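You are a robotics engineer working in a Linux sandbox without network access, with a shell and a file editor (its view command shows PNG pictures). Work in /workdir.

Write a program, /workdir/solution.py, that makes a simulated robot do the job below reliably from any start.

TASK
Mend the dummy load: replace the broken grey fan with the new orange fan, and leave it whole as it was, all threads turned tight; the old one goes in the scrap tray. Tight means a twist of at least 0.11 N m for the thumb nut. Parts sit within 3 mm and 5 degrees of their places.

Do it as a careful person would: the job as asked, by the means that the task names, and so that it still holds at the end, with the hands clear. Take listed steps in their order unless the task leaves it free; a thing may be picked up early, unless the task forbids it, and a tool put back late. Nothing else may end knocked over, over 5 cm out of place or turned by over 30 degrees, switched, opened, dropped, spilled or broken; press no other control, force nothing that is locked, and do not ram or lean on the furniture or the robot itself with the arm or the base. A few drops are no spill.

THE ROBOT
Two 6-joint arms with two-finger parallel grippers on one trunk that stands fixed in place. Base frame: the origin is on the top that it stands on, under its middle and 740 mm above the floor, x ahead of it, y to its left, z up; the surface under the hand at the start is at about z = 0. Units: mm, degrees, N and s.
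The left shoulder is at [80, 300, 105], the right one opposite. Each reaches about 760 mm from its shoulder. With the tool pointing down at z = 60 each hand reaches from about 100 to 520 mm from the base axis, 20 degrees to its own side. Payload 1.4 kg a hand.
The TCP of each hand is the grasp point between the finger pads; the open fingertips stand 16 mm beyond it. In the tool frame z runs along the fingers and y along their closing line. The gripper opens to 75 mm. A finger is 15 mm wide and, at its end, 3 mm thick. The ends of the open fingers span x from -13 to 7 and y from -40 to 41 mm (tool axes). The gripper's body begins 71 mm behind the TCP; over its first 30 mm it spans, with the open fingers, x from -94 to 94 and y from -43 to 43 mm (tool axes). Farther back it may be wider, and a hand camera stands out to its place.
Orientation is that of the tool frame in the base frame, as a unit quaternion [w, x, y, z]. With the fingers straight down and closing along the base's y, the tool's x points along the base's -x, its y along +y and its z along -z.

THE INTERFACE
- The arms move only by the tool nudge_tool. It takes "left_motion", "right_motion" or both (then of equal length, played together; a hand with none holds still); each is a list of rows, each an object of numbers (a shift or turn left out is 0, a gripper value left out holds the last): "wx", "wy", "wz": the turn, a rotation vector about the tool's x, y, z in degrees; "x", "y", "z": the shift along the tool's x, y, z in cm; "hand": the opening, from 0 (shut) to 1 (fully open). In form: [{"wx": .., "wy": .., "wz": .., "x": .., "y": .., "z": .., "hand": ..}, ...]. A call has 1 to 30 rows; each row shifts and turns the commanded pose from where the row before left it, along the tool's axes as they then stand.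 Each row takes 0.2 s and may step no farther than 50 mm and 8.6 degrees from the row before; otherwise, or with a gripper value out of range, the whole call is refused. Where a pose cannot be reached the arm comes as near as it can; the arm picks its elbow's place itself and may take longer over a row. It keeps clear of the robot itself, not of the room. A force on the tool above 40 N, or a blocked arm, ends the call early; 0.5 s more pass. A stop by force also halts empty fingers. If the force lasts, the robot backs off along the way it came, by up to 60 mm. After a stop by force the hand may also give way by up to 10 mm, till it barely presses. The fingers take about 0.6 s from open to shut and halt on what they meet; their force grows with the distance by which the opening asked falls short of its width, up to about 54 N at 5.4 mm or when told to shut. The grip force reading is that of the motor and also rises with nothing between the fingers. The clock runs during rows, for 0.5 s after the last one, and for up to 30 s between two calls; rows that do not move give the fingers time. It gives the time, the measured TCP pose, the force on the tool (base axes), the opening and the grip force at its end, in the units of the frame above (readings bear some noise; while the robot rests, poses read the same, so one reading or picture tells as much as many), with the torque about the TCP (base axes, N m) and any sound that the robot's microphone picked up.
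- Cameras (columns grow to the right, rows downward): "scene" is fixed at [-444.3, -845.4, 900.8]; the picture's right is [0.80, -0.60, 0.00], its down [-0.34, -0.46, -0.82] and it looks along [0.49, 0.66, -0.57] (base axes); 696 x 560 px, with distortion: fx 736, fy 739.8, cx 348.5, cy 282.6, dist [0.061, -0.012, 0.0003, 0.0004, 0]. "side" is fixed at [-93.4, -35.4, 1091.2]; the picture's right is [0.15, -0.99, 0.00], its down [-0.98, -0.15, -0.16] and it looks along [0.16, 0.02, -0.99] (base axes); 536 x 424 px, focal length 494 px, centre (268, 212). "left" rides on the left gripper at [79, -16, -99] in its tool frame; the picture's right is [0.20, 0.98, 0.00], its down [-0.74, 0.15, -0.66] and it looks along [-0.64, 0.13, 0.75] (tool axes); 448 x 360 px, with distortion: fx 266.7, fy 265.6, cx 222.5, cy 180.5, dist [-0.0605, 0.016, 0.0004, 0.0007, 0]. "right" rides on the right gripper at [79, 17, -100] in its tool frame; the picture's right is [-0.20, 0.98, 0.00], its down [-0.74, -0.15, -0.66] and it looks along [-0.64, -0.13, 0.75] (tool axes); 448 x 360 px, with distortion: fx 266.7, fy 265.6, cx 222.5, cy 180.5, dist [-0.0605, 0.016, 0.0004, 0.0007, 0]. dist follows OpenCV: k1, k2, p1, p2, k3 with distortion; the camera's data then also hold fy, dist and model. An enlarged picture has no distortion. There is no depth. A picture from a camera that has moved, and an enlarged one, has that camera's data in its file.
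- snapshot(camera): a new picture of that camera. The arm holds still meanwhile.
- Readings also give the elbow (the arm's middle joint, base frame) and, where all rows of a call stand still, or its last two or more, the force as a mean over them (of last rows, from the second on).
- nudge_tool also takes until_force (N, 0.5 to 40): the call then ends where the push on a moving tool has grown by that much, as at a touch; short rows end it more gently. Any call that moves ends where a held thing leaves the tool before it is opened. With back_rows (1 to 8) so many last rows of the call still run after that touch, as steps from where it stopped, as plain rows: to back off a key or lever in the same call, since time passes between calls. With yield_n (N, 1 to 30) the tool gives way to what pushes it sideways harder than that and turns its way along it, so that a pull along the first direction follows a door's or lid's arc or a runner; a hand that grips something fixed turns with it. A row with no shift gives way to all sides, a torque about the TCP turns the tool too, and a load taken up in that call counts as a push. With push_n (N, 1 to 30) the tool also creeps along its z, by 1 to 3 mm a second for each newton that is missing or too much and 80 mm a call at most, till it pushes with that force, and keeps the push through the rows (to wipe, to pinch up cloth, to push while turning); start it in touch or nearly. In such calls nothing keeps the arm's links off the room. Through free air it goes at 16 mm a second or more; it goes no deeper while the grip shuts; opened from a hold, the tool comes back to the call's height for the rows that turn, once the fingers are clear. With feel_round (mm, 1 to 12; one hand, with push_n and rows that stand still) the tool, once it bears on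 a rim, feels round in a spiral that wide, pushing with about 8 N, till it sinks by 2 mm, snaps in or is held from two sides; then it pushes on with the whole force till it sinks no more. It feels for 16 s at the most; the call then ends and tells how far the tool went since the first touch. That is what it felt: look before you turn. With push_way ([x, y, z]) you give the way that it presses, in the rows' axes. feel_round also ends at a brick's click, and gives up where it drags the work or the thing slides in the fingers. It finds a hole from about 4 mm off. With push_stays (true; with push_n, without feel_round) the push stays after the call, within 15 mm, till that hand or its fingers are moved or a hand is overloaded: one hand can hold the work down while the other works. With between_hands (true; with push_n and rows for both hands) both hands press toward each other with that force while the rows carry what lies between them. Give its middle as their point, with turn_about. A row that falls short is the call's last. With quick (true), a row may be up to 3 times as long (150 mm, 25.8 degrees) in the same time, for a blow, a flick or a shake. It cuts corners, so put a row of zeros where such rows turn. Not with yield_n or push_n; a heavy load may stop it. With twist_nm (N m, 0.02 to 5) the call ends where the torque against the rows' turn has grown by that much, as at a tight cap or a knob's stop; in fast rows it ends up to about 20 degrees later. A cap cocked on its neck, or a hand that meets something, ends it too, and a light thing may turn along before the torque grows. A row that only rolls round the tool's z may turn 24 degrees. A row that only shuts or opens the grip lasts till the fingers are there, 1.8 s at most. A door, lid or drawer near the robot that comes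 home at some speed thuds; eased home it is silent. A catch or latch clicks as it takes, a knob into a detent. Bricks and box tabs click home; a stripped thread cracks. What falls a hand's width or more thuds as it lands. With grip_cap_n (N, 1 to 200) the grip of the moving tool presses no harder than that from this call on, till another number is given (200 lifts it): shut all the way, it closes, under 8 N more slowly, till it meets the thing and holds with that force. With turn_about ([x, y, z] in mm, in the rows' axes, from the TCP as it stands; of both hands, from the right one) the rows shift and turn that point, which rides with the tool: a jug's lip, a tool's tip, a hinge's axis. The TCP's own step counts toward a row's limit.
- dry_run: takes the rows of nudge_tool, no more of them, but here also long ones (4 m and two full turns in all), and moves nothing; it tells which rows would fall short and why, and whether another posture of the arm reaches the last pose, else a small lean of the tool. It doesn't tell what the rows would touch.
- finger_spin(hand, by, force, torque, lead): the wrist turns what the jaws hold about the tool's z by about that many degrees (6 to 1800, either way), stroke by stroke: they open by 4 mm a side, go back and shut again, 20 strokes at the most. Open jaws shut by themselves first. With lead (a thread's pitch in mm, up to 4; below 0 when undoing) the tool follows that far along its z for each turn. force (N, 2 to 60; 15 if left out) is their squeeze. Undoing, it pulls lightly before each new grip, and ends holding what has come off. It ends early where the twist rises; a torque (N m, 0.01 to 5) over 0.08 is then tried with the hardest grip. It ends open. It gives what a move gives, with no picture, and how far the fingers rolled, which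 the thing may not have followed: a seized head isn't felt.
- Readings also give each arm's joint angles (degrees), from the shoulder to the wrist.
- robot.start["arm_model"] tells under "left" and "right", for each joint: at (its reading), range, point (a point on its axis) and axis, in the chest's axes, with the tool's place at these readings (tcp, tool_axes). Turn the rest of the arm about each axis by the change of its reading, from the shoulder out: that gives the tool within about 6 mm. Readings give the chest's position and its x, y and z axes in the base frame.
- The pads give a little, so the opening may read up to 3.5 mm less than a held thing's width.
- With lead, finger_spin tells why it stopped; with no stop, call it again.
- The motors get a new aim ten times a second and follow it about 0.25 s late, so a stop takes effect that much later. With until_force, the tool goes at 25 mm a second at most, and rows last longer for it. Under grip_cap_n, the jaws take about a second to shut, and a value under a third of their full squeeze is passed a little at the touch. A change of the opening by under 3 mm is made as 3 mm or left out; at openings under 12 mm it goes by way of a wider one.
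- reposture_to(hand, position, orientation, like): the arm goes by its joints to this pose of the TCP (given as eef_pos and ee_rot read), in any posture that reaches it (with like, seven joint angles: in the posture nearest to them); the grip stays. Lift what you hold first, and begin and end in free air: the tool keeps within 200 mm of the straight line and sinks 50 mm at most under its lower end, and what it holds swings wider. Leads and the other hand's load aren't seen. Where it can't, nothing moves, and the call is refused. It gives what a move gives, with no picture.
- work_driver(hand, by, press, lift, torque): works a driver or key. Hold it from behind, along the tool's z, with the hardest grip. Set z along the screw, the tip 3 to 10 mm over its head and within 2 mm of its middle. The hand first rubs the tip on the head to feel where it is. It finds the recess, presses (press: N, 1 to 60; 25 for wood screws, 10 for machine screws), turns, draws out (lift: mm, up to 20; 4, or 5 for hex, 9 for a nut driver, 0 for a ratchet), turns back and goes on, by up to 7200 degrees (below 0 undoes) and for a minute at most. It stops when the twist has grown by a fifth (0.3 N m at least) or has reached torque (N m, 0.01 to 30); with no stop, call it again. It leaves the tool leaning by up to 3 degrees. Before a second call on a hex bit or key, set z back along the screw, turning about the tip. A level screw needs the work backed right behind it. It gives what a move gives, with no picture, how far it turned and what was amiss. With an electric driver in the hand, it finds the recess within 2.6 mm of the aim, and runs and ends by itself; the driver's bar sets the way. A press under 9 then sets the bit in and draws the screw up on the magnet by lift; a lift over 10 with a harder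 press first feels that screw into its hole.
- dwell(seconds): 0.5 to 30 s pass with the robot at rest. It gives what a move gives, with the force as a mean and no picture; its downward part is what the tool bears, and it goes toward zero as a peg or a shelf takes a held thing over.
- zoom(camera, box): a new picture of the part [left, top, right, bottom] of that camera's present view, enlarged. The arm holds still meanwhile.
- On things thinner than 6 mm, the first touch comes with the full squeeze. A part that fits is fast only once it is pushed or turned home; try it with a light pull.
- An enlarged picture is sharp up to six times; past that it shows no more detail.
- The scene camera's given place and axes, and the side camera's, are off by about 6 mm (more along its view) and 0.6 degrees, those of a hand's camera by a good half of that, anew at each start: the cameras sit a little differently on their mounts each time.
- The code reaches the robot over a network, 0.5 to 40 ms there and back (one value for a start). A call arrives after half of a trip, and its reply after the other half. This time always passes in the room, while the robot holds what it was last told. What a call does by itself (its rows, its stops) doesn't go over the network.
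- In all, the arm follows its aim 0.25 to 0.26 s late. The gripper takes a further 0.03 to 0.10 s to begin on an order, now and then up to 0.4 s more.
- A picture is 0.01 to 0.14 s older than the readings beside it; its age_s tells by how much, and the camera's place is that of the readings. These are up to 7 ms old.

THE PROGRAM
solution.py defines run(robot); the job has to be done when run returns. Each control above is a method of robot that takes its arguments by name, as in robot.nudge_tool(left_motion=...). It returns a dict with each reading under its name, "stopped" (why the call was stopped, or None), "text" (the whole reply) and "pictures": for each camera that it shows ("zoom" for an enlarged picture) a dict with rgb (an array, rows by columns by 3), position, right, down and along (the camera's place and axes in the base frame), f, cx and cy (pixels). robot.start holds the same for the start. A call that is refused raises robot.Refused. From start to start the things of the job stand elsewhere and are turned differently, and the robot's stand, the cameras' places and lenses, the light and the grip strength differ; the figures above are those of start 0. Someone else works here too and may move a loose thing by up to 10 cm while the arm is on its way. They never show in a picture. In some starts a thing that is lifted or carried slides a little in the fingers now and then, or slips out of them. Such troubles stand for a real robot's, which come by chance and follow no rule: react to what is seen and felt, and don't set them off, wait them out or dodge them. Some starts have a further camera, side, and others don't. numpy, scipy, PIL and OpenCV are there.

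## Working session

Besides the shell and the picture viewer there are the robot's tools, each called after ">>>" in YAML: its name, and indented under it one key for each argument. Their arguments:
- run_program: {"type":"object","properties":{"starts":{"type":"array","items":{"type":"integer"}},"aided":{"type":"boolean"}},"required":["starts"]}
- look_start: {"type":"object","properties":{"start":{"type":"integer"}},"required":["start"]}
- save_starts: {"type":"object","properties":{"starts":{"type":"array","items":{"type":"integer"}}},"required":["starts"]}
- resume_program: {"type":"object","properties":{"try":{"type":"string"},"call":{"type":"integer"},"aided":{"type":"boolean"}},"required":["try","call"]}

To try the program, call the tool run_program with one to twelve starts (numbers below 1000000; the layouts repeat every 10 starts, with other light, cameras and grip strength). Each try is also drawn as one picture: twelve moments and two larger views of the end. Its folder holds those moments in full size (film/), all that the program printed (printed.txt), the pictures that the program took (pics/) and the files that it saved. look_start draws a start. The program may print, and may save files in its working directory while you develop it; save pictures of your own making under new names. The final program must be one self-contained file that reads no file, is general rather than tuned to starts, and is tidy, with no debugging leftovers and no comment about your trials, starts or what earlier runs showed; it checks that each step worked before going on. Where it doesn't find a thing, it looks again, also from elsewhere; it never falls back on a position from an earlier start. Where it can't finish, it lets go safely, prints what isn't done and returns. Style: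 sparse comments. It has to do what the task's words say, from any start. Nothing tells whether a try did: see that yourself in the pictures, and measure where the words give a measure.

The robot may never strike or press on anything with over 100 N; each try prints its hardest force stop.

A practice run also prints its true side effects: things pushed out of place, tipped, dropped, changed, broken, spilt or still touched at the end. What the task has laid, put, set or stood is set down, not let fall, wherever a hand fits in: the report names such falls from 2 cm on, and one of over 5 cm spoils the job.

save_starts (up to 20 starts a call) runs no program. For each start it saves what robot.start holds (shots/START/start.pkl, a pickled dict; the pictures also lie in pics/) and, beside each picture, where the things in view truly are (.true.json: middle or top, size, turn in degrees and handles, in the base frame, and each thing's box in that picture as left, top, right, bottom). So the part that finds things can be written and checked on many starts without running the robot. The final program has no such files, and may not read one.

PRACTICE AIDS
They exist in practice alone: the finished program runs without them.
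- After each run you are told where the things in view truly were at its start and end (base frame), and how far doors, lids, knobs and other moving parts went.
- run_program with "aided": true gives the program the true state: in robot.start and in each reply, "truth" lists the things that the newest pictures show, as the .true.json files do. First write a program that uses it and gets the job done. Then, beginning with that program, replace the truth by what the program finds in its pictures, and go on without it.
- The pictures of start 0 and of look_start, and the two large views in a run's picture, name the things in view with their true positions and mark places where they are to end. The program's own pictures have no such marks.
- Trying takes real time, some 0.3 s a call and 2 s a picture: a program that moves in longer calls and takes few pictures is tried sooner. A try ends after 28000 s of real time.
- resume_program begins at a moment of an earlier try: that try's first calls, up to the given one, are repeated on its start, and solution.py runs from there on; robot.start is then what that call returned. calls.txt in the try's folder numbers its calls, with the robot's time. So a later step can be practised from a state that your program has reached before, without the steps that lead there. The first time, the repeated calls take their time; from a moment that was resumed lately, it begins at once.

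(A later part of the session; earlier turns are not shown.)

```bash
cd /workdir/dev; cat p3_chain.py p4_arm.py p5_world.py
```

```text
# ---------------------------------------------------------------- arms

JOINTS = [0, 1, 3, 4, 5, 6]


class Chain:
    """An arm's kinematics. Joint angles and poses may come in stacks."""

    def __init__(self, model, chest):
        self.at = np.array(model["at"])[JOINTS]
        self.limits = np.array(model["range"])[JOINTS]
        self.points = np.array(model["point"])[JOINTS] + chest
        self.axes = unit(np.array(model["axis"])[JOINTS])
        self.skews = np.cross(np.eye(3), self.axes[:, None])
        self.tool = pose(np.array(model["tcp"]) + chest, nearest_rotation(np.array(model["tool_axes"]).T))
        self.base = self.points[0, :2]

    def links(self, q):
        """The tool's pose, and the joints' axes and points."""
        angles = np.radians(q - self.at)[..., None, None]
        turns = np.eye(3) + np.sin(angles) * self.skews + (1 - np.cos(angles)) * (self.skews @ self.skews)
        T, axes, points = np.tile(np.eye(4), np.shape(q)[:-1] + (1, 1)), [], []
        for i in range(6):
            axes.append(T[..., :3, :3] @ self.axes[i])
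            points.append(T[..., :3, :3] @ self.points[i] + T[..., :3, 3])
            T[..., :3, :3] = T[..., :3, :3] @ turns[..., i, :, :]
            T[..., :3, 3] = points[i] - T[..., :3, :3] @ self.points[i]
        return T @ self.tool, np.stack(axes, -2), np.stack(points, -2)

    def state(self, q):
        """The tool's pose and its Jacobian (per degree)."""
        T, axes, points = self.links(q)
        shifts = np.radians(np.cross(axes, T[..., None, :3, 3] - points))
        return T, np.concatenate([shifts, axes], -1).swapaxes(-1, -2)

    def forward(self, q):
        return self.links(q)[0]

    def bearing(self, p):
        return np.degrees(np.arctan2(p[..., 1] - self.base[1], p[..., 0] - self.base[0]))

    def solve(self, T, q=None):
        """Joint angles for the pose, whatever the limits; NaN if the arm is too short."""
        if q is None:
            bearing = self.bearing(T[..., :3, 3])
            roll = wrap(np.degrees(np.arctan2(-T[..., 0, 1], T[..., 1, 1])) - bearing)
            q = np.stack(np.broadcast_arrays(bearing * self.axes[0, 2], 15, 90, 75, 90, roll * self.axes[5, 2]), -1)
        q = np.nan_to_num(np.array(q, float), nan=45)
        for _ in range(14):
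            F, J = self.state(q)
            e = gap(F, T)
            solved = np.abs(e).max(-1, keepdims=True) < 0.005
            if solved.all():
                break
            Jt = J.swapaxes(-1, -2)
            d = np.linalg.solve(Jt @ J + 1e-4 * np.eye(6), Jt @ e[..., None])[..., 0]
            q += d * 25 / np.maximum(np.abs(d).max(-1, keepdims=True), 25)
        return np.where(solved, q, np.nan)

    def slack(self, q):
        """Degrees left to the nearest joint limit."""
        return np.nan_to_num(np.minimum(q - self.limits[:, 0], self.limits[:, 1] - q).min(-1), nan=-90)

def carried_to(J, tool, point):
    """The tool's Jacobian, for a point that rides with the tool."""
    return np.vstack([J[:3] + np.radians(np.cross(J[3:].T, point - tool[:3, 3])).T, J[3:]])


class Arm:
    """One arm. Its true joint angles are the read ones plus offsets, which the cameras find out."""

    def __init__(self, robot, side):
        self.robot, self.side = robot, side
        start = robot.start
        self.chain = Chain(start["arm_model"][side], np.array(start["chest position"]))
        self.offset = np.zeros(6)
        # How far the aim has to lead each joint, upward and downward, before friction lets it move.
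        self.lead = np.array([[0.4, 0.85, 0.9, 0.65, 0.72, 0.8], [0.4, 1.05, 1.0, 0.75, 0.72, 0.85]])
        self.aim = None
        self.held = None
        self.note(start)
        self.view = Picture(start["pictures"][side])
        self.mount = inv(self.read) @ self.view.T
        self.calibrated = False

    def note(self, reply):
        w, x, y, z = reply[self.side + "_ee_rot"]
        self.reply = reply
        self.read = pose(reply[self.side + "_eef_pos"], Rotation.from_quat((x, y, z, w)).as_matrix())
        self.width = reply[self.side + "_gripper_width"]
        q = np.array(reply[self.side + "_joint angles"])[JOINTS]
        F, J = self.chain.state(q)
        weight = np.array([25, 25, 25, 150, 150, 150])
        self.q = q + np.linalg.solve(J.T * weight @ J + 500 * np.eye(6), J.T * weight @ gap(F, self.read))
        return reply

    @property
    def joints(self):
        return self.q + self.offset

    @property
    def tool(self):
        return self.chain.forward(self.joints)

    def slack(self, q):
        return self.chain.slack(q - self.offset)

    def resync(self):
        """Sets the aim, which cannot be read, to where the arm is."""
        T = self.chain.forward(self.q)
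        x, y, z, w = Rotation.from_matrix(T[:3, :3]).as_quat().tolist()
        self.aim = self.q.copy()
        self.note(self.robot.reposture_to(hand=self.side, position=T[:3, 3].tolist(), orientation=[w, x, y, z],
                                          like=self.reply[self.side + "_joint angles"]))

    def nudge(self, rows, **options):
        reply = self.note(self.robot.nudge_tool(**{self.side + "_motion": rows}, **options))
        stopped = reply["stopped"]
        if stopped or "push_n" in options:
            self.aim = None
        if self.held and (self.width < self.held.width - 6 or "left the tool" in (stopped or "")):
            raise Lost(self.release())
        return stopped

    def release(self):
        thing, self.held = self.held, None
        thing.X, thing.in_hand = self.tool @ thing.in_hand, None
        return thing

    def play(self, aims, still=0, width=None, **options):
        """Takes the aim through these joint angles, a row for each. Tells why it was stopped, if it was."""
        rows, A = [], self.chain.forward(self.aim)
        for q in aims:
            B = self.chain.forward(q)
            while True:
                d, w = (B[:3, 3] - A[:3, 3]) @ A[:3, :3], rotvec(inv(A) @ B)
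                n = np.ceil(max(norm(d) / 48, norm(w) / (25 if options.get("quick") else 8.4), 1e-6))
                rows.append(dict(zip(("x", "y", "z", "wx", "wy", "wz"), (np.r_[d / 10, w] / n).tolist())))
                A = A @ pose(d / n, rot(w / n))
                if n == 1:
                    break
        rows += [{"x": 0.0} for _ in range(still)]
        if width is not None:
            rows[0]["hand"] = float(np.clip(width / 75, 0, 1))
        if len(aims):
            self.aim = np.array(aims[-1])
        for i in range(0, len(rows), 30):
            stopped = self.nudge(rows[i:i + 30], **options)
            if stopped:
                return stopped

    def follow(self, path, still=1, **options):
        """Moves through true joint angles, the aim leading each joint by its friction."""
        if self.aim is None:
            self.resync()
        at, aim, aims, way = self.q.copy(), self.aim.copy(), [], np.zeros(6)
        for q in path:
            q = np.clip(q - self.offset, self.chain.limits[:, 0] + 1.1, self.chain.limits[:, 1] - 1.1)
            moves = np.abs(q - at) > 0.04
            way = np.where(moves, np.sign(q - at), way)
            at = np.where(moves, q, at)
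            aim = np.where(moves, q + np.where(way > 0, self.lead[0], -self.lead[1]),
                           np.clip(aim, at - 0.8 * self.lead[1], at + 0.8 * self.lead[0]))
            aims.append(aim)
        return self.play(aims, still, **options)

    def line(self, T, step=20.0, start=None):
        """True joint angles along the straight way to a tool pose."""
        q = self.joints if start is None else start
        A = self.chain.forward(q)
        e = gap(A, T)
        n = int(max(norm(e[:3]) / step, norm(e[3:]) / min(7.0, step / 2))) + 1
        path = []
        for k in np.arange(1, n + 1) / n:
            q = self.chain.solve(pose(A[:3, 3] + k * e[:3], rot(k * e[3:]) @ A[:3, :3]), q)
            if np.isnan(q[0]):
                raise Trouble("a place is out of the arm's reach")
            path.append(q)
        return path

    def go(self, T, step=20.0, **options):
        return self.follow(self.line(T, step), **options)

    def settle(self, T, within=(0.5, 0.5, 1.0, 0.6, 0.6, 0.6), point=(0, 0, 16), tries=5):
        """Brings a point of the tool close to its place at T, moving as few joints as will do."""
        within = np.array(within, float)
        subsets = [list(c) for n in range(1, 7) for c in itertools.combinations(range(6), n)]
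        for attempt in range(tries + 1):
            tool, J = self.chain.state(self.joints)
            e = gap(tool @ pose(point), T @ pose(point)) / within
            if max(norm(e[:2]), abs(e[2]), norm(e[3:5]), abs(e[5])) < 1:
                return True
            if attempt == tries:
                return False
            J = carried_to(J, tool, apply(tool, point)) / within[:, None]
            options = []
            for s in subsets:
                d = np.linalg.solve(J[:, s].T @ J[:, s] + 0.01 * np.eye(len(s)), J[:, s].T @ e)
                options.append((np.sum((J[:, s] @ d - e) ** 2) + np.sum((0.09 * J[:, s]) ** 2), s, d))
            _, s, d = min(options, key=lambda o: o[0])
            before, goal = self.q, self.joints
            goal[s] += d
            if self.follow([goal]):
                return False
            for j, step in zip(s, d):
                way = np.sign(step)
                if abs(step) > 0.04:
                    short = way * (goal[j] - self.joints[j])
                    stuck = way * (self.q[j] - before[j]) < 0.06
                    change = max(0.08, 0.6 * short) if stuck else 0.4 * short
                    self.lead[int(way < 0), j] = np.clip(self.lead[int(way < 0), j] + change, 0.25, 1.6)

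    def grip(self, width, force=None):
        if self.aim is None:
            self.resync()
        self.play([], 1, width, **({} if force is None else {"grip_cap_n": force}))

    def balls(self, Q, width, held=None):
        """Balls (x, y, z, radius) that cover the arm, the hand and what it holds, for each row of joint angles."""
        blade = [(x, y, z, r) for xs, y, z, r in (((-4, 4), 1.5, 13.5, 2.5), ((-10, -3, 3), 2, 7, 3.5),
                                                  ((-16, -7, 2), 3, -2, 4.5), ((-24, -12, 0), 4, -13, 6),
                                                  ((-36, -19, -2), 7, -28, 9), ((-55, -30, -6), 11, -48, 14))
                 for x in xs]
        hand = [(x, side * (width / 2 + y), z, r) for side in (1, -1) for x, y, z, r in blade]
        hand += [(x, y, -88, 18) for x in (-77, -44, -10) for y in (-30, 0, 30)]
        hand += [(-44, 0, z, 40) for z in (-125, -175, -225)] + [(*self.mount[:3, 3] + (5, 0, -8), 20), (35, 0, -125, 18)]
        if held:
            hand += [(*p, 0) for p in apply(held.in_hand, held.lattice)]
        hand = np.array(hand)
        T, _, joints = self.chain.links(Q)
        P = hand[:, :3] @ T[:, :3, :3].swapaxes(1, 2) + T[:, None, :3, 3]
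        links = [joints[:, i] + k * (joints[:, i + 1] - joints[:, i]) for i in (1, 2, 3) for k in (0.25, 0.5, 0.75, 1)]
        radii = np.r_[hand[:, 3], np.full(len(links), 45.0)]
        return np.concatenate([P, np.stack(links, 1)], 1), radii

    # The hand's camera

    def picture(self, points=None, margin=0.0):
        """A picture, enlarged to hold the points with a margin (mm) if any are given."""
        T = self.tool @ self.mount
        if points is None:
            return Picture(self.robot.snapshot(camera=self.side)["pictures"][self.side], T)
        self.view.T = T
        return enlarged(self.robot, self.side, self.view, points, margin, T)

    def calibrate(self):
        """Finds how the camera sits on the hand from where it sees the fingers."""
        nominal, fingers = self.mount, fingers_model(self.width)
        pics = [self.picture(), self.picture(apply(self.tool, [(0, -48, 10), (0, 48, 10), (0, 0, -25)]), 8)]
        fits = [fit(pics, fingers, X, [3] * 3 + [0.3] * 3, (4, 3, 2, 1), prior=self.tool)
                for X in sweep(pics[0], fingers, [self.tool], 12)]
        best = max(fits, key=lambda f: f.share)
        if best.share > 0.6:
            self.mount, self.calibrated = inv(best.X) @ self.tool @ nominal, True
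        return best.share

    def in_the_way(self):
        things = [(fingers_model(self.width), self.tool)]
        return things + ([(self.held.model, self.tool @ self.held.in_hand)] if self.held else [])


def enlarged(robot, camera, view, points, margin, T=None):
    points = np.asarray(points, float)
    uv = np.clip(view.project(points), 0, view.size)
    pad = margin * view.f[0] / max(view.depth(points).mean(), 50.0)
    low, high = np.maximum(uv.min(0) - pad, 0), np.minimum(uv.max(0) + pad, view.size)
    half = view.size / 2 * np.clip(((high - low) / view.size).max(), 1 / 6, 1)
    middle = np.clip((low + high) / 2, half, view.size - half)
    corners = np.clip(np.rint([middle - half, middle + half]), 0, view.size).astype(int)
    return Picture(robot.zoom(camera=camera, box=corners.ravel().tolist())["pictures"]["zoom"], T)


# ---------------------------------------------------------------- where things are

class Eyes:
    """Measures poses with the hand cameras, and learns the arms' joint offsets from them (a Kalman filter)."""

    PLAY = np.diag(np.square([0.15, 0.2, 0.2, 0.2, 0.15, 0.2]))
    PLANAR = [0, 1, 5]

    def __init__(self, arms):
        self.arms = arms
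        self.P = np.diag([1.5 ** 2] * 12 + [15.0 ** 2, 15.0 ** 2, 5.0 ** 2])
        self.anchor = None

    def move_anchor(self, X, doubt):
        self.anchor = np.array([X[0, 3], X[1, 3], yaw_of(X)])
        self.P[12:], self.P[:, 12:] = 0, 0
        self.P[12:, 12:] = np.diag(np.square([doubt[0], doubt[0], doubt[1]]))

    def match(self, pics, model, guess, spread, others, least=0.55):
        """Fits the model near the guess; where that is poor, it is sought over the whole range of doubt."""
        deviation = np.sqrt(np.diag(spread))
        reach, turn = 2.5 * deviation[:3].max(), 2.0 * deviation[5]
        best = Fit(guess)
        if reach < 6:
            best = fit(pics, model, guess, spread, (3, 2, 1.5, 1), others)
        if best.share < least + 0.15:
            centre, n = apply(guess, model.centre), int(min(turn, 180) / 4)
            poses = [turned(guess, (0, 0, 4 * k), centre) for k in range(-n, n + 1)]
            for X in sweep(pics[0], model, poses, max(reach, 8), others, 4):
                f = fit(pics, model, X, spread, (4, 3, 2, 1.5, 1), others, guess)
                best = max(best, f, key=lambda f: f.share)
        return best

    def measure(self, arm, model, guess, doubt=None, pics=None, least=0.55):
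        """The pose of a model that stands upright near the guess; doubt: mm and degrees, None for the anchor."""
        tool, J = arm.chain.state(arm.joints)
        centre = apply(guess, model.centre)
        J = carried_to(J, tool, centre)
        k = 6 * self.arms.index(arm)
        H = np.zeros((6, 15))
        H[:, k:k + 6] = -J
        S = J @ self.PLAY @ J.T + np.diag(np.square([0.4, 0.4, 0.6, 0.25, 0.25, 0.25]))
        if doubt is None:
            H[self.PLANAR, 12:] = np.eye(3)
        else:
            S[self.PLANAR, self.PLANAR] += np.square([doubt[0], doubt[0], doubt[1]])
        S += H @ self.P @ H.T
        if pics is None:
            corners = apply(guess, model.points)
            pics = [arm.picture(corners, 4 + 2.5 * np.sqrt(S.diagonal()[:2].max()))]
        f = self.match(pics, model, guess, S, arm.in_the_way(), least)
        if f.share < least:
            return None
        e = gap(guess @ pose(model.centre), f.X @ pose(model.centre))
        K = self.P @ H.T @ np.linalg.inv(S)
        d = K @ e
        if e @ np.linalg.solve(S, e) < 40:
            self.P -= K @ (S - f.cov) @ K.T
            for i, a in enumerate(self.arms):
                a.offset = a.offset + d[6 * i:6 * i + 6]
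            self.anchor += d[12:]
        elif doubt is None:
            self.move_anchor(f.X, (2, 1))
        return arm.tool @ inv(tool) @ f.X

    def in_hand(self, arm, doubt=(1.5, 3.0), least=0.5):
        """Measures anew how the held thing sits in the fingers; gives the picture, or None if it isn't there."""
        thing, tool = arm.held, arm.tool
        guess = tool @ thing.in_hand
        pic = arm.picture(apply(guess, thing.model.points), 4 + 2 * doubt[0])
        spread = np.diag(np.square([doubt[0]] * 3 + [doubt[1]] * 3))
        f = self.match([pic], thing.model, guess, spread, arm.in_the_way()[:1], least)
        if f.share < least:
            return None
        thing.in_hand = inv(tool) @ f.X
        return pic
```

```bash
cd /workdir/dev; cat p6_room.py p7_find.py harness.py x7.py build mk
```

```text
# ---------------------------------------------------------------- the room

VAGUE, KNOWN = (14.0, 6.0), (2.5, 1.5)


class Thing:
    """X: its pose as last seen. seat: its pose on the load, while it is there. home: where it belongs there."""

    def __init__(self, name, model, width=0.0, grasps=(), home=None):
        self.name, self.model, self.width, self.home = name, model, width, home
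        self.grasps = np.array(grasps)
        self.X = self.seat = self.in_hand = None
        self.doubt = VAGUE
        low, high = model.points.min(0), model.points.max(0)
        self.lattice = np.array(list(itertools.product(*np.linspace(low, high, 4).T)))
        self.radius = norm(model.points[:, :2], axis=1).max()
        self.opening = min(width + 15, 75)


class Room:
    """Knows what stands where, and how much room that leaves an arm."""

    def __init__(self, arms):
        self.arms = arms
        around = lambda z, step, back=0: [flat(0, 0, 0, a) @ down(back, 0, z) for a in range(0, 360, step)]
        self.load = Thing("load", load_model())
        self.nuts = [Thing("thumb nut", nut_model(), 20, around(21, 15), flat(*s, GUARD_TOP)) for s in STUDS]
        self.guard = Thing("guard", guard_model(), 46, around(21, 15), flat(0, 0, FAN_TOP))
        self.old = Thing("grey fan", fan_model(False), 60, around(21, 180, -3), flat(0, 0, SINK_TOP))
        self.new = Thing("orange fan", fan_model(True), 60, around(21, 180, -3), flat(0, 0, SINK_TOP))
        for fan in (self.old, self.new):
            fan.grasps = flat(0, 0, 0, 90) @ fan.grasps
        self.tray = Thing("tray", tray_model())
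        self.leaflet = Thing("leaflet", leaflet_model())
        self.mast = Thing("mast", mast_model())
        self.mast.X, self.mast.doubt = np.eye(4), KNOWN
        self.parts = [*self.nuts, self.guard, self.old, self.new]
        self.things = [self.load, *self.parts, self.tray, self.leaflet, self.mast]
        for thing in (*self.nuts, self.guard, self.old):
            thing.seat = thing.home
        self.table = None
        self.chance = np.random.default_rng(0)

    def where(self, thing):
        return thing.X if thing.seat is None else self.load.X @ thing.seat

    def standing(self, but=()):
        return [t for t in self.things if t not in but and t.in_hand is None and self.where(t) is not None]

    def assembly(self, but=None):
        """The model of the load with what is on it."""
        model = self.load.model
        for thing in self.parts:
            if thing.seat is not None and thing is not but:
                model = model.plus(thing.model, thing.seat)
        return model

    def distance(self, P, but=(), far=100.0, wary=True):
        """How far points are from the standing things (if wary, less the doubt about these); far at the most."""
        result = np.full(P.shape[:-1], far)
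        for thing in self.standing(but):
            local = apply(inv(self.where(thing)), P)
            near = np.all((local > thing.lattice[0] - far) & (local < thing.lattice[-1] + far), -1)
            doubt = wary * ((thing if thing.seat is None else self.load).doubt[0] - KNOWN[0])
            for s in thing.model.solids if near.any() else ():
                d = (local[near] @ s.planes[:, :3].T + s.planes[:, 3]).max(1)
                result[near] = np.minimum(result[near], d - doubt)
        return result

    def clearance(self, arm, Q, width, held=None, but=(), wary=False):
        P, radii = arm.balls(Q, width, held)
        room = (np.minimum(self.distance(P, but, 75.0, wary), P[..., 2]) - radii).min(1)
        for other in self.arms if wary else ():
            if other is not arm:
                O, sizes = other.balls(other.joints[None], other.width, other.held)
                big = sizes > 10
                apart = norm(P[:, :, None] - O[0, big], axis=-1) - radii[:, None] - sizes[big]
                room = np.minimum(room, apart.min((1, 2)) - 20)
        return room

    def merit(self, arm, tools, thing, rise):
        """How well the arm can take or leave the thing at each of the tool poses; -inf where it cannot."""
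        flattened = tools.reshape(-1, 4, 4)
        merit = np.full(len(flattened), -np.inf)
        Q = arm.chain.solve(flattened)
        ok = np.flatnonzero(arm.slack(Q) > 3)
        if len(ok):
            above = arm.chain.solve(raised(flattened[ok], rise), Q[ok])
            slack = np.minimum(arm.slack(Q[ok]), arm.slack(above))
            ok, above, slack = ok[slack > 3], above[slack > 3], slack[slack > 3]
        if len(ok):
            room = np.minimum(self.clearance(arm, Q[ok], thing.opening, but=[thing]),
                              self.clearance(arm, above, thing.opening, but=[thing]))
            P, radii = arm.balls(Q[ok], thing.opening)
            wide = (self.distance(P[:, radii > 8], [thing]) - radii[radii > 8]).min(1)
            value = np.minimum(slack, 15) / 15 + np.minimum(room, 5) / 5 + np.minimum(wide, 30) / 30
            value -= np.abs(Q[ok, 5]) / 300 + (norm(flattened[ok, :2, 3] - arm.chain.base, axis=1) - 330).clip(0) / 100
            merit[ok] = np.where(room > 0.5, value, -np.inf)
        return merit.reshape(tools.shape[:-2])

    def free_spots(self, thing):
        """Points on the table with room for the thing and the fingers."""
        grid = np.stack(np.meshgrid(np.arange(-100, 600, 20.0), np.arange(-700, 701, 20.0), [10.0]), -1).reshape(-1, 3)
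        free = (grid[:, :2] @ self.table[:, :2].T + self.table[:, 2]).max(1) < -thing.radius - 30
        for arm in self.arms:
            free &= norm(grid[:, :2] - arm.chain.base, axis=1) > 135
        grid = grid[free]
        return grid[self.distance(grid, [thing]) > thing.radius + 25, :2]

    def route(self, arm, T, width):
        """Joint angles that lead to the pose, round or over what is in the way."""
        A, base = arm.tool, arm.chain.base
        start, goal = arm.joints, arm.chain.solve(T)
        if arm.slack(goal) < 1:
            raise Trouble("a place is out of the arm's reach")

        def via(T, height, reach):
            out = T[:2, 3] - base
            T = shifted(T, (*out * (min(reach / norm(out), 1) - 1), 0))
            Q = arm.chain.solve(np.array([raised(T, z) for z in np.linspace(max(height - T[2, 3], 0), 0, 6)]))
            return list(Q[arm.slack(Q) > 2][:1])

        def anywhere():
            k, r = self.chance.uniform((0, 170), (1, 400))
            b = k * arm.chain.bearing(A[:3, 3]) + (1 - k) * arm.chain.bearing(T[:3, 3]) + self.chance.uniform(-30, 30)
            p = base + r * np.array([np.cos(np.radians(b)), np.sin(np.radians(b))])
            return via(down(*p, 60, b + self.chance.uniform(-110, 110)), self.chance.uniform(90, 165), r)

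        def weigh(vias):
            path = [start]
            for q in [*vias, goal]:
                span = np.abs((q - path[-1]) / (4.5, 4, 4, 6, 6, 7)).max()
                if span > 0.1:
                    path += [*np.linspace(path[-1], q, int(span) + 2)[1:], q]
            path = np.array(path + [goal])
            room = self.clearance(arm, path, max(width, arm.width), arm.held, wary=True)
            tools = arm.chain.forward(path)
            steps = norm(gap(tools[:-1], tools[1:]), axis=1)
            cost = steps @ (1 + np.maximum(25 - room[1:], 0) ** 2 / 40 + bool(arm.held) * tools[1:, 2, 3] / 100)
            return cost if room.min() > min(3, room[0] - 1, room[-1] - 1) else np.inf, path[1:]

        heights = (0, 90, 115, 140, 160) if arm.held or norm(gap(A, T)[:2]) < 40 else (140, 160)
        ends = [(via(A, z, 999), via(T, z, 999)) for z in heights]
        options = [weigh(a + via(A, z, r) + via(T, z, r) + b) for z, (a, b) in zip(heights, ends) for r in (999, 290, 200)]
        for k in range(300):
            if np.isfinite([o[0] for o in options]).sum() >= (3 if k else 1):
                break
            a, b = ends[-1 - k % len(ends)]
            options.append(weigh(a + anywhere() + (anywhere() if k % 3 == 2 else []) + b))
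        cost, path = min(options, key=lambda o: o[0])
        if np.isinf(cost):
            raise Trouble("the arm finds no free way")
        return path


# ---------------------------------------------------------------- finding things

def chroma(rgb):
    return rgb / (rgb.sum(-1, keepdims=True) + 1e-6)


def ground(step, z=0.0, x=(-400, 900), y=(-900, 900)):
    return np.stack(np.meshgrid(np.arange(*x, step), np.arange(*y, step), [float(z)]), -1)[:, :, 0]


def sampled(pic, P):
    """The picture's colours at a grid of points, and which of these it shows."""
    uv = pic.project(P)
    return pic.colours(uv), pic.inside(uv) & (pic.depth(P) > 30) & (unit(P - pic.eye) @ pic.T[:3, 2] > 0.6)


def like_table(rgb, table):
    return (norm(chroma(rgb) - table, axis=-1) < 0.4 * norm(table - 1 / 3)) & (rgb.sum(-1) > 60)


def table_colour(pic, near):
    """The commonest strong colour of the ground round a point."""
    P = ground(8, 0, near[0] + np.array([-250, 250]), near[1] + np.array([-250, 250]))
    rgb, seen = sampled(pic, P)
    c = chroma(rgb[seen & (rgb.sum(-1) > 90)])
    c = c[norm(c - 1 / 3, axis=1) > 0.05]
    if len(c) < 50:
        return None
    picks = c[::len(c) // 50]
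    votes = norm(c[:, None] - picks, axis=-1) < 0.025
    return c[votes[:, votes.sum(0).argmax()]].mean(0)


def table_outline(pics, near):
    """The half planes (a, b, c: a x + b y + c < 0) that bound what the pictures show of the table."""
    P = ground(10)
    table = np.zeros(P.shape[:2], bool)
    for pic in pics:
        colour = table_colour(pic, near)
        if colour is not None:
            rgb, seen = sampled(pic, P)
            table |= cv2.erode(np.uint8(like_table(rgb, colour) & seen), np.ones((3, 3))) > 0
    if table.sum() < 100:
        raise Trouble("the table cannot be made out")
    return ConvexHull(P[table][:, :2]).equations

# ======== development harness ========
import os, types, sys, pickle, time, json
np.set_printoptions(precision=2,suppress=True,linewidth=220)
_m=types.ModuleType(__name__); 
class Proxy:
    """Counts and logs the calls."""
    def __init__(s,robot): s._r=robot; s.start=robot.start; s.Refused=robot.Refused; s.n=0; s.truth=robot.start.get('truth'); s.t=0
    def __reduce__(s): return (_proxy,())
    def __getattr__(s,name):
        def f(**k):
            s.n+=1
            o=getattr(s._r,name)(**k)
            if 'truth' in o: s.truth=o['truth']
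            s.t=o.get('time_s',s.t)
            if name not in('zoom','snapshot','dry_run'):
                h=k.get('hand') or ('left' if 'left_motion' in k else 'right')
                extra={a:b for a,b in o.items() if not a.startswith(('left_','right_','chest','left j','right j')) and a not in('text','truth','pictures','time_s') and b}
                opts={a:b for a,b in k.items() if not a.endswith('_motion') and a not in('hand','position','orientation','like')}
                CALLS.write(f"#{s.n} t={s.t:.1f} {name} {h} rows={len(k.get(h+'_motion',[]))} {opts} p={o[h+'_eef_pos']} q={o[h+'_joint angles']} F={o[h+'_wrist_force']} M={o[h+'_moment']} w={o[h+'_gripper_width']} g={o[h+'_grip_force']} {extra}\n"); CALLS.flush()
                if extra or name=='finger_spin': print(f"   #{s.n} {name} {opts} w={o[h+'_gripper_width']} {extra}")
            return o
        return f
def _proxy(): return PROXY
def begin(robot):
    global PROXY,CALLS
    CALLS=open('moves.txt','w'); PROXY=Proxy(robot); os.makedirs('fits',exist_ok=True)
    _m.__dict__.update(globals()); sys.modules[__name__]=_m
    return PROXY
def checkpoint(job,name):
    pickle.dump((job,PROXY.n),open(f'cp_{name}.pkl','wb')); print(f'== checkpoint {name} call {PROXY.n} t={PROXY.t:.0f}')
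def restore(path):
    job,PROXY.n=pickle.load(open(path,'rb')); return job
def overlay(pic,items,z=2):
    im=cv2.resize(np.clip(pic.rgb,0,255).astype(np.uint8)[:,:,::-1],None,fx=z,fy=z,interpolation=cv2.INTER_CUBIC).copy()
    for model,X,others in items:
        E,uv,n=in_picture(pic,model.edges(X,pic.eye,others),X)
        if not len(E): continue
        off,clear=find_edges(pic,E,uv,n,2)
        for p,o,c in zip(uv,off,clear):
            q=((p+.5)*z-.5)*16
            cv2.circle(im,(int(q[0]),int(q[1])),14,(0,255,255) if (abs(o)<1 and c>.3) else (255,0,255),-1,cv2.LINE_AA,4)
    return im
_match=Eyes.match; NFIT=[0]
def match_logged(self,pics,model,guess,spread,others,least=0.55):
    t=time.process_time(); f=_match(self,pics,model,guess,spread,others,least); NFIT[0]+=1
    who=sys._getframe(1).f_code.co_name; name=f'fits/{PROXY.n:04d}_{NFIT[0]:03d}_{who}'
    CALLS.write(f"    fit {name} share={f.share:.2f} n={f.count} d={gap(guess@pose(model.centre),f.X@pose(model.centre))} sd={np.sqrt(np.diag(f.cov))} cpu={time.process_time()-t:.1f}\n")
    if f.share<least+.1: print(f'   weak fit {name} share={f.share:.2f} n={f.count}')
    cv2.imwrite(name+'.jpg',overlay(pics[0],[(model,f.X,others)]))
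    pickle.dump(dict(pics=[dict(rgb=p.rgb.astype(np.uint8),T=p.T,f=p.f,c=p.c,dist=p.dist) for p in pics],guess=guess,spread=spread,X=f.X,share=f.share,tool=others[0][1] if others else None,others=[o[1] for o in others]),open(name+'.pkl','wb'))
    return f
Eyes.match=match_logged
def true_pose(o,name,k=0):
    t=[t for t in o if t['name']==name and 'centre' in t][k]
    X=flat(*t['centre'][:2],t['foot_top_z'][0],t['yaw'])
    return X@flat(0,3.5) if name in('new orange fan','broken grey fan') else X
def say(*a):
    print(f'#{PROXY.n}',*a); CALLS.write('  '+' '.join(str(x) for x in a)+'\n')
def brief():
    return ' '.join(f"{t['name'].split()[-2][:3]}{[int(v) for v in t['centre']]}y{t['yaw']:.0f}t{t['tilt']}".replace(' ','') for t in PROXY.truth or [] if 'centre' in t and t['name'] not in('fan leaflet',))
def truth_survey(j,robot):
    r=j.room; rng=np.random.default_rng(1)
    for t,name in((r.load,'dummy load'),(r.new,'new orange fan'),(r.tray,'scrap tray'),(r.leaflet,'fan leaflet')):
        if any(x['name']==name for x in robot.truth): t.X=true_pose(robot.truth,name)@flat(*rng.normal(0,5,2),0,rng.normal(0,2))
    r.table=table_outline([Picture(robot.start['pictures']['scene'])],r.load.X[:2,3])
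    j.eyes.move_anchor(r.load.X,VAGUE); j.choose_main()
def run(robot):
    import traceback
    W=time.time(); robot=begin(robot); j=Job(robot); truth_survey(j,robot)
    _l=Job.look_in_hand
    def lih(s,arm):
        try: _l(s,arm)
        except Trouble:
            if arm.held is not s.room.old: raise
    Job.look_in_hand=lih
    for i,(f,thing) in enumerate(j.steps()):
        try: f(thing)
        except Trouble as e:
            traceback.print_exc(limit=-3,file=sys.stdout); j.main.picture(); say(brief()); return
        say('done',i,f.__name__,thing.name,f'wall {time.time()-W:.0f} cpu {time.process_time():.0f}',brief()); checkpoint(j,str(i))
#!/bin/bash
cd /workdir; cat dev/p[0-9]_*.py dev/harness.py "$1" > solution.py; python3 -m py_compile solution.py
#!/bin/bash
# usage: dev/mk script.py  -> runs the library parts + util + script
cd /workdir; cat dev/p[0-8]_*.py dev/util.py "$1" > /tmp/run_$$.py; shift; python3 /tmp/run_$$.py "$@"; rm /tmp/run_$$.py
```

```bash
cd /workdir/dev; cat p8_job.py
```

```text
# ---------------------------------------------------------------- the job

def turns(x, y, z, step=30):
    return np.array([flat(x, y, z, a) for a in range(0, 360, step)])


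def heading(T):
    """The yaw of a tool that points down."""
    return np.degrees(np.arctan2(-T[0, 1], T[1, 1]))


class Job:
    def __init__(self, robot):
        self.robot = robot
        self.arms = [Arm(robot, side) for side in ("left", "right")]
        self.room = Room(self.arms)
        self.eyes = Eyes(self.arms)
        self.main = None

    # Looking

    def look(self, arm, thing):
        """Measures a thing that stands about where it was last seen."""
        room = self.room
        if thing is room.load or thing.seat is not None:
            x, y, yaw = self.eyes.anchor
            host, X = room.load, self.eyes.measure(arm, room.assembly(), flat(x, y, 0, yaw))
        else:
            floor = TRAY_FLOOR if self.in_tray(thing) else 0
            guess = flat(*thing.X[:2, 3], floor, yaw_of(thing.X))
            host, X = thing, self.eyes.measure(arm, thing.model, guess, thing.doubt)
        if X is None:
            raise Lost(host)
        host.X, host.doubt = X, KNOWN
        return room.where(thing)

    def in_tray(self, thing):
        tray = self.room.tray
        return thing is not tray and np.all(np.abs(apply(inv(tray.X), thing.X[:3, 3])[:2]) < (60, 50))

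    def look_in_hand(self, arm):
        if not (self.eyes.in_hand(arm) or self.eyes.in_hand(arm, (5, 8))):
            raise Trouble(f"the {arm.held.name} cannot be made out in the fingers")

    def look_on_load(self, arm, thing):
        """Measures how a part sits on the load: shift and turn from where it belongs."""
        room = self.room
        rest = room.assembly(thing)
        seat, thing.seat, thing.X = thing.seat, None, None
        try:
            L = self.look(arm, room.load)
        finally:
            thing.seat = seat
        guess = L @ seat
        pic = arm.picture(apply(guess, thing.model.points), 8)
        spread = np.diag(np.square([0.3, 0.3, 3, 0.7, 0.7, 1.5]))
        f = self.eyes.match([pic], thing.model, guess, spread, arm.in_the_way() + [(rest, L)], 0.5)
        if f.share < 0.5:
            thing.seat, thing.X = None, guess
            raise Lost(thing)
        thing.seat = inv(L) @ f.X
        return gap(thing.home, thing.seat)

    # Moving

    def travel(self, arm, T, width=None):
        if not arm.calibrated:
            self.wake(arm)
        other = self.arms[1 - self.arms.index(arm)]
        if norm(other.tool[:2, 3] - T[:2, 3]) < 330 or abs(other.tool[1, 3]) < 200:
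            self.rest(other)
        if arm.follow(self.room.route(arm, T, width or arm.width), width=width):
            raise Trouble("the arm met something on its way")

    def wake(self, arm):
        if arm.tool[2, 3] < 140:
            arm.go(raised(arm.tool, 145 - arm.tool[2, 3]))
        if arm.calibrate() < 0.6:
            print(f"The {arm.side} fingers are hard to make out.")

    def rest(self, arm):
        """Takes the hand out of the way, high and on its own side."""
        outward = np.sign(arm.chain.base[1])
        poses = np.array([down(*arm.chain.base + r * np.array([np.cos(b), np.sin(b)]), 160, np.degrees(b))
                          for b in outward * np.radians([25, 10, 40, 0]) for r in (190, 240)])
        T = poses[np.argmax(self.room.clearance(arm, arm.chain.solve(poses), 75) - np.arange(len(poses)))]
        if norm(gap(arm.tool, T)[:3]) > 20:
            arm.follow(self.room.route(arm, T, arm.width))

    def slide(self, arm, T, step=10.0):
        if arm.go(T, step):
            raise Trouble("the hand met something")

    def bear_down(self, arm, T):
        """Lowers the tool to about T until what it holds rests on something."""
        for depth in (3, 6, 10, 14):
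            self.slide(arm, raised(T, -depth), 4)
            if arm.tool[2, 3] > T[2, 3] - depth + 1.8:
                return
        raise Trouble("there is nothing to set it on")

    # Taking and putting

    def rise(self, X):
        """How far a thing at X is lifted before it is carried off."""
        return STUD_TOP + 12 - X[2, 3] if X[2, 3] > 40 else 40.0

    def plan(self, thing, goals):
        """An arm and a grasp that serve both where the thing is and at one of the goals, or None."""
        room, X = self.room, self.room.where(thing)
        best, most = None, -np.inf
        for arm in self.arms:
            merit = room.merit(arm, X @ thing.grasps, thing, max(self.rise(X), 35))
            ok = np.isfinite(merit)
            if ok.any():
                there = room.merit(arm, goals[:, None] @ thing.grasps[ok], thing, self.rise(goals[0]))
                merit = merit[ok] + there.max(0) + (arm is self.main)
                if merit.max() > most:
                    best, most = (arm, thing.grasps[ok][merit.argmax()]), merit.max()
        return best

    def relay(self, thing, goals):
        """Poses on the table where the thing can be put so that a new grasp takes it to one of the goals."""
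        room, X = self.room, self.room.where(thing)
        first = [np.isfinite(room.merit(a, X @ thing.grasps, thing, max(self.rise(X), 35))) for a in self.arms]
        second = [np.isfinite(room.merit(a, goals[:, None] @ thing.grasps, thing, self.rise(goals[0]))).any(0)
                  for a in self.arms]
        spots = room.free_spots(thing)
        far = sum(np.min([norm(spots - a.chain.base, axis=1) for a, ok in zip(self.arms, oks) if ok.any()]
                         + [np.full(len(spots), 999)], 0).clip(300) ** 2 for oks in (first, second))
        best, most = None, -np.inf
        for x, y in spots[np.argsort(far / 300 + norm(spots - X[:2, 3], axis=1) / 5)[:12]]:
            poses = turns(x, y, 0)
            there = [room.merit(a, poses[:, None] @ thing.grasps, thing, 40) + (a is self.main) for a in self.arms]
            leave, take = (np.max([np.where(ok, m, -np.inf).max(1) for m, ok in zip(there, oks)], 0)
                           for oks in (first, second))
            merit = leave + take
            if merit.max() > most + 0.3:
                best, most = poses[merit > merit.max() - 0.3], merit.max()
        if best is None:
            raise Trouble(f"no hand can bring the {thing.name} to its place")
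        return best

    def parking(self, thing):
        room, base = self.room, self.main.chain.base
        spots = room.free_spots(thing)
        cost = norm(spots - room.load.X[:2, 3], axis=1) + 2 * np.abs(norm(spots - base, axis=1) - 240).clip(60)
        # The ground between the arms stays free for handing things on.
        cost += 3 * (430 - norm(spots - base * (1, -1), axis=1)).clip(0, 70) + 3 * (130 - spots[:, 0]).clip(0)
        cost -= 2 * room.distance(np.c_[spots, np.full(len(spots), 10)], [thing]).clip(0, thing.radius + 70)
        for x, y in spots[np.argsort(cost)[:30]]:
            poses = turns(x, y, 0)
            if np.mean(room.merit(self.main, poses @ thing.grasps[0], thing, 40) > 2) > 0.3:
                return poses
        raise Trouble(f"there is no room to put the {thing.name} down")

    def take(self, arm, thing, grasp):
        room = self.room
        X = room.where(thing)
        self.travel(arm, raised(X @ grasp, max(self.rise(X), 35)), thing.opening)
        if norm(gap(X, self.look(arm, thing)) / (12, 12, 12, 20, 20, 10)) > 1:
            return
        for height in (24, 0):
            T = raised(room.where(thing) @ grasp, height)
            self.slide(arm, T)
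            for _ in range(3):
                T = raised(self.look(arm, thing) @ grasp, height)
                if norm(gap(arm.tool, T) / (1.5, 1.5, 2, 2, 2, 1.5)) < 1:
                    break
                arm.settle(T, (0.8, 0.8, 1.0, 1, 1, 0.8), tries=2)
                if height:
                    break
        X, tool = room.where(thing), arm.tool
        arm.grip(0, 40)
        if not -4.5 < arm.width - thing.width < 2:
            arm.grip(thing.opening)
            raise Lost(thing)
        arm.held, thing.in_hand = thing, inv(tool) @ X
        thing.in_hand[1, 3] = 0
        seat, thing.seat = thing.seat, None
        if seat is not None:
            self.pull_off(arm, seat)
        self.slide(arm, raised(tool, self.rise(X)), 6)
        self.look_in_hand(arm)

    def pull_off(self, arm, seat):
        thing, T = arm.held, arm.tool
        for lift in (7, 14, 21, 28):
            self.slide(arm, raised(T, lift), 4)
            self.look_in_hand(arm)
            risen = (inv(self.look(arm, self.room.load)) @ arm.tool @ thing.in_hand)[2, 3] - seat[2, 3]
            say('pull', lift, risen, arm.tool[2, 3] - T[2, 3], arm.reply[arm.side + '_wrist_force'], brief())
            if risen > 5:
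                return
        raise Trouble(f"the {thing.name} does not come off")

    def best_goal(self, arm, goals):
        thing = arm.held
        tools = goals @ inv(thing.in_hand)
        merit = self.room.merit(arm, tools, thing, self.rise(goals[0]))
        if np.isinf(merit.max()):
            raise Trouble(f"the {thing.name} cannot be put there as it is held")
        return goals[merit.argmax()]

    def let_go(self, arm):
        arm.resync()
        thing = arm.release()
        arm.grip(thing.opening)
        return thing

    def set_down(self, arm, goals, tray=None):
        thing = arm.held
        goal = self.best_goal(arm, goals)
        self.travel(arm, raised(goal @ inv(thing.in_hand), self.rise(goal)))
        self.look_in_hand(arm)
        if tray:
            before = tray.X
            goal = self.look(arm, tray) @ inv(before) @ goal
        T = goal @ inv(thing.in_hand)
        self.slide(arm, raised(T, 8))
        self.bear_down(arm, T)
        self.let_go(arm)
        self.slide(arm, raised(arm.tool, 35), 12)
        thing.doubt = KNOWN
        self.look(arm, thing)

    def holder(self, thing):
        return next((arm for arm in self.arms if arm.held is thing), None)

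    def bring(self, thing, goals):
        """Gets the thing into a hand that can put it at one of the goals(), regrasping on the table if need be."""
        for _ in range(6):
            if self.holder(thing):
                return self.holder(thing)
            plan = self.plan(thing, goals())
            if plan:
                self.take(plan[0], thing, plan[1])
            else:
                between = self.relay(thing, goals())
                arm, grasp = self.plan(thing, between)
                self.take(arm, thing, grasp)
                if arm.held:
                    self.set_down(arm, between)
        raise Trouble(f"the {thing.name} could not be taken")

    def park(self, thing):
        goals = self.parking(thing)
        self.set_down(self.bring(thing, lambda: goals), goals)

    def scrap(self, thing):
        tray = self.room.tray
        goals = lambda: tray.X @ turns(0, 0, TRAY_FLOOR)
        arm = self.bring(thing, goals)
        self.set_down(arm, goals(), tray)
        if not self.in_tray(thing):
            raise Trouble(f"the {thing.name} is not in the tray")

    # The studs

    def mount(self, thing):
        room = self.room
        places = thing.home @ (turns(0, 0, 0, 15) if thing in room.nuts else np.eye(4)[None])
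        arm = self.bring(thing, lambda: room.load.X @ places)
        place = inv(room.load.X) @ self.best_goal(arm, room.load.X @ places)
        entry = STUD_TOP - place[2, 3]
        at = lambda height: room.load.X @ raised(place, height) @ inv(thing.in_hand)
        off = lambda: gap(place, inv(self.look(arm, room.load)) @ arm.tool @ thing.in_hand)
        self.travel(arm, at(entry + 14))
        self.look_in_hand(arm)
        say('hover', off())
        self.slide(arm, at(entry + 5))
        for attempt in range(5):
            say('at 5', off())
            for _ in range(4):
                arm.settle(at(entry + 2.5), point=thing.in_hand[:3, 3], tries=3)
                e = off()
                say('aligned', e)
                if norm(e[:2]) < 0.7 and abs(e[5]) < 0.8:
                    break
            self.slide(arm, at(entry - 4), 2)
            self.look_in_hand(arm)
            e = off()
            say('lowered', e, entry, arm.reply[arm.side + '_wrist_force'])
            if e[2] < entry - 1.0:
                break
            self.slide(arm, at(entry + 4))
        else:
            raise Trouble(f"the {thing.name} does not go onto the studs")
        if thing not in room.nuts:
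            self.slide(arm, at(-3), 5)
            self.look_in_hand(arm)
            say('down', off(), arm.reply[arm.side + '_wrist_force'])
        if thing is room.new:
            for force in (8, 15, 25):
                arm.nudge([{"x": 0.0}] * 10, push_n=force)
                self.look_in_hand(arm)
                e = off()
                say('pushed', force, e, arm.reply[arm.side + '_wrist_force'])
                if e[2] < 0.7:
                    break
        self.let_go(arm)
        thing.seat = inv(room.load.X) @ thing.X
        thing.seat = raised(place, thing.seat[2, 3] - place[2, 3])
        self.slide(arm, raised(arm.tool, 12 if thing in room.nuts else 25), 8)
        say('mounted', self.look_on_load(arm, thing))

    def over(self, nut, yaw, lift=0.0):
        """The tool's pose for turning the nut."""
        return self.room.load.X @ down(*nut.home[:2, 3], GUARD_TOP + 31.5 + lift, yaw)

    def roll_range(self, arm, nut):
        """The least and the greatest yaw, in the load's frame, between which the hand can roll on the nut."""
        room = self.room
        middle = arm.chain.bearing(room.where(nut)[:3, 3]) - yaw_of(room.load.X)
        yaws = middle + np.arange(-128, 129, 4)
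        Q = arm.chain.solve(np.array([self.over(nut, yaw) for yaw in yaws]))
        ok = arm.slack(Q) > 3
        ok[ok] = room.clearance(arm, Q[ok], nut.opening, but=[room.load, *room.parts]) > 15
        runs = [list(run) for good, run in itertools.groupby(range(len(ok)), ok.__getitem__) if good]
        run = max(runs, key=len, default=[0])
        return yaws[run[0]], yaws[run[-1]]

    def roll(self, arm, nut, start, end, lift=0.0, step=22.0, **options):
        yaws = np.linspace(start, end, int(abs(end - start) / step) + 2)[1:]
        path = arm.chain.solve(np.array([self.over(nut, yaw, lift) for yaw in yaws]))
        return arm.follow(path, **options, **({"quick": True} if step > 8 else {}))

    def reach_nut(self, nut):
        """Brings the open fingers round the nut's head; gives the range to roll in and the present yaw."""
        arm = self.main
        yaw = np.mean(self.roll_range(arm, nut))
        if norm(gap(arm.tool, self.over(nut, yaw))[:2]) > 5 or arm.tool[2, 3] > 125:
            self.travel(arm, self.over(nut, yaw, 28), nut.opening)
            self.look(arm, nut)
            self.slide(arm, self.over(nut, yaw, 17))
            self.look(arm, nut)
        else:
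            yaw += wrap(heading(arm.tool) - yaw_of(self.room.load.X) - yaw)
        self.slide(arm, self.over(nut, yaw))
        return (*self.roll_range(arm, nut), yaw)

    def unscrew(self, nut):
        arm = self.main
        low, high, yaw = self.reach_nut(nut)
        for stroke in range(40):
            self.roll(arm, nut, yaw, low, 0.5)
            if stroke % 3 == 0 or nut.seat[2, 3] > GUARD_TOP + THREAD - 1:
                e = self.look_on_load(arm, nut); say('nut', stroke, e, gap(arm.tool, self.over(nut, low)))
            off = nut.seat[2, 3] > GUARD_TOP + THREAD - 0.45
            arm.grip(0, 25 if stroke else 45)
            self.roll(arm, nut, low, high, 0.5)
            arm.grip(nut.opening)
            yaw = high
            nut.seat = raised(nut.home, min(nut.seat[2, 3] - GUARD_TOP + PITCH * (high - low) / 360, THREAD))
            if off:
                return
        raise Trouble("a thumb nut does not come off")

    def twist(self, arm):
        """The twist that the fingers put on the nut, less the wrist's own friction."""
        readings = [arm.reply] + [arm.note(self.robot.dwell(seconds=0.5)) for _ in range(2)]
        return np.mean([r[arm.side + "_moment"][2] for r in readings]) - 0.06

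    def screw(self, nut):
        arm = self.main
        low, high, yaw = self.reach_nut(nut)
        for stroke in range(40):
            self.roll(arm, nut, yaw, high, 0.5)
            if stroke % 3 == 0 or nut.seat[2, 3] < GUARD_TOP + 1:
                e = self.look_on_load(arm, nut); say('nut', stroke, e, gap(arm.tool, self.over(nut, high)))
            if nut.seat[2, 3] < GUARD_TOP + 0.45:
                break
            arm.grip(0, 10)
            self.roll(arm, nut, high, low, -1.5)
            arm.grip(nut.opening)
            yaw = low
            nut.seat = raised(nut.home, max(nut.seat[2, 3] - GUARD_TOP - PITCH * (high - low) / 360, 0))
        for stroke in range(4):
            arm.grip(0, 200)
            stopped = self.roll(arm, nut, high, low + 40, 0, 6, twist_nm=0.12)
            yaw = low + (heading(arm.tool) - yaw_of(self.room.load.X) - low + 60) % 360 - 60
            twist = 0
            while stopped and twist < 0.2 and yaw > low + 4:
                self.roll(arm, nut, yaw, yaw - 4, 0, 3)
                yaw -= 4
                twist = self.twist(arm); say('twist', yaw - low, twist, (arm.aim - arm.q)[5])
            arm.resync()
            arm.grip(nut.opening)
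            if twist >= 0.2:
                say('tight', self.look_on_load(arm, nut))
                self.slide(arm, raised(arm.tool, 25), 12)
                return
            self.roll(arm, nut, yaw, high, 0.5)
        raise Trouble("a thumb nut does not get tight")

    def choose_main(self):
        spans = [min(np.ptp(self.roll_range(arm, nut)) for nut in self.room.nuts)
                 - norm(self.room.load.X[:2, 3] - arm.chain.base) / 5 for arm in self.arms]
        self.main = self.arms[int(np.argmax(spans))]

    def steps(self):
        room = self.room
        steps = []
        for nut in room.nuts:
            steps += [(self.unscrew, nut), (self.park, nut)]
        steps += [(self.park, room.guard), (self.scrap, room.old), (self.mount, room.new), (self.mount, room.guard)]
        for nut in room.nuts:
            steps += [(self.mount, nut), (self.screw, nut)]
        return steps
```

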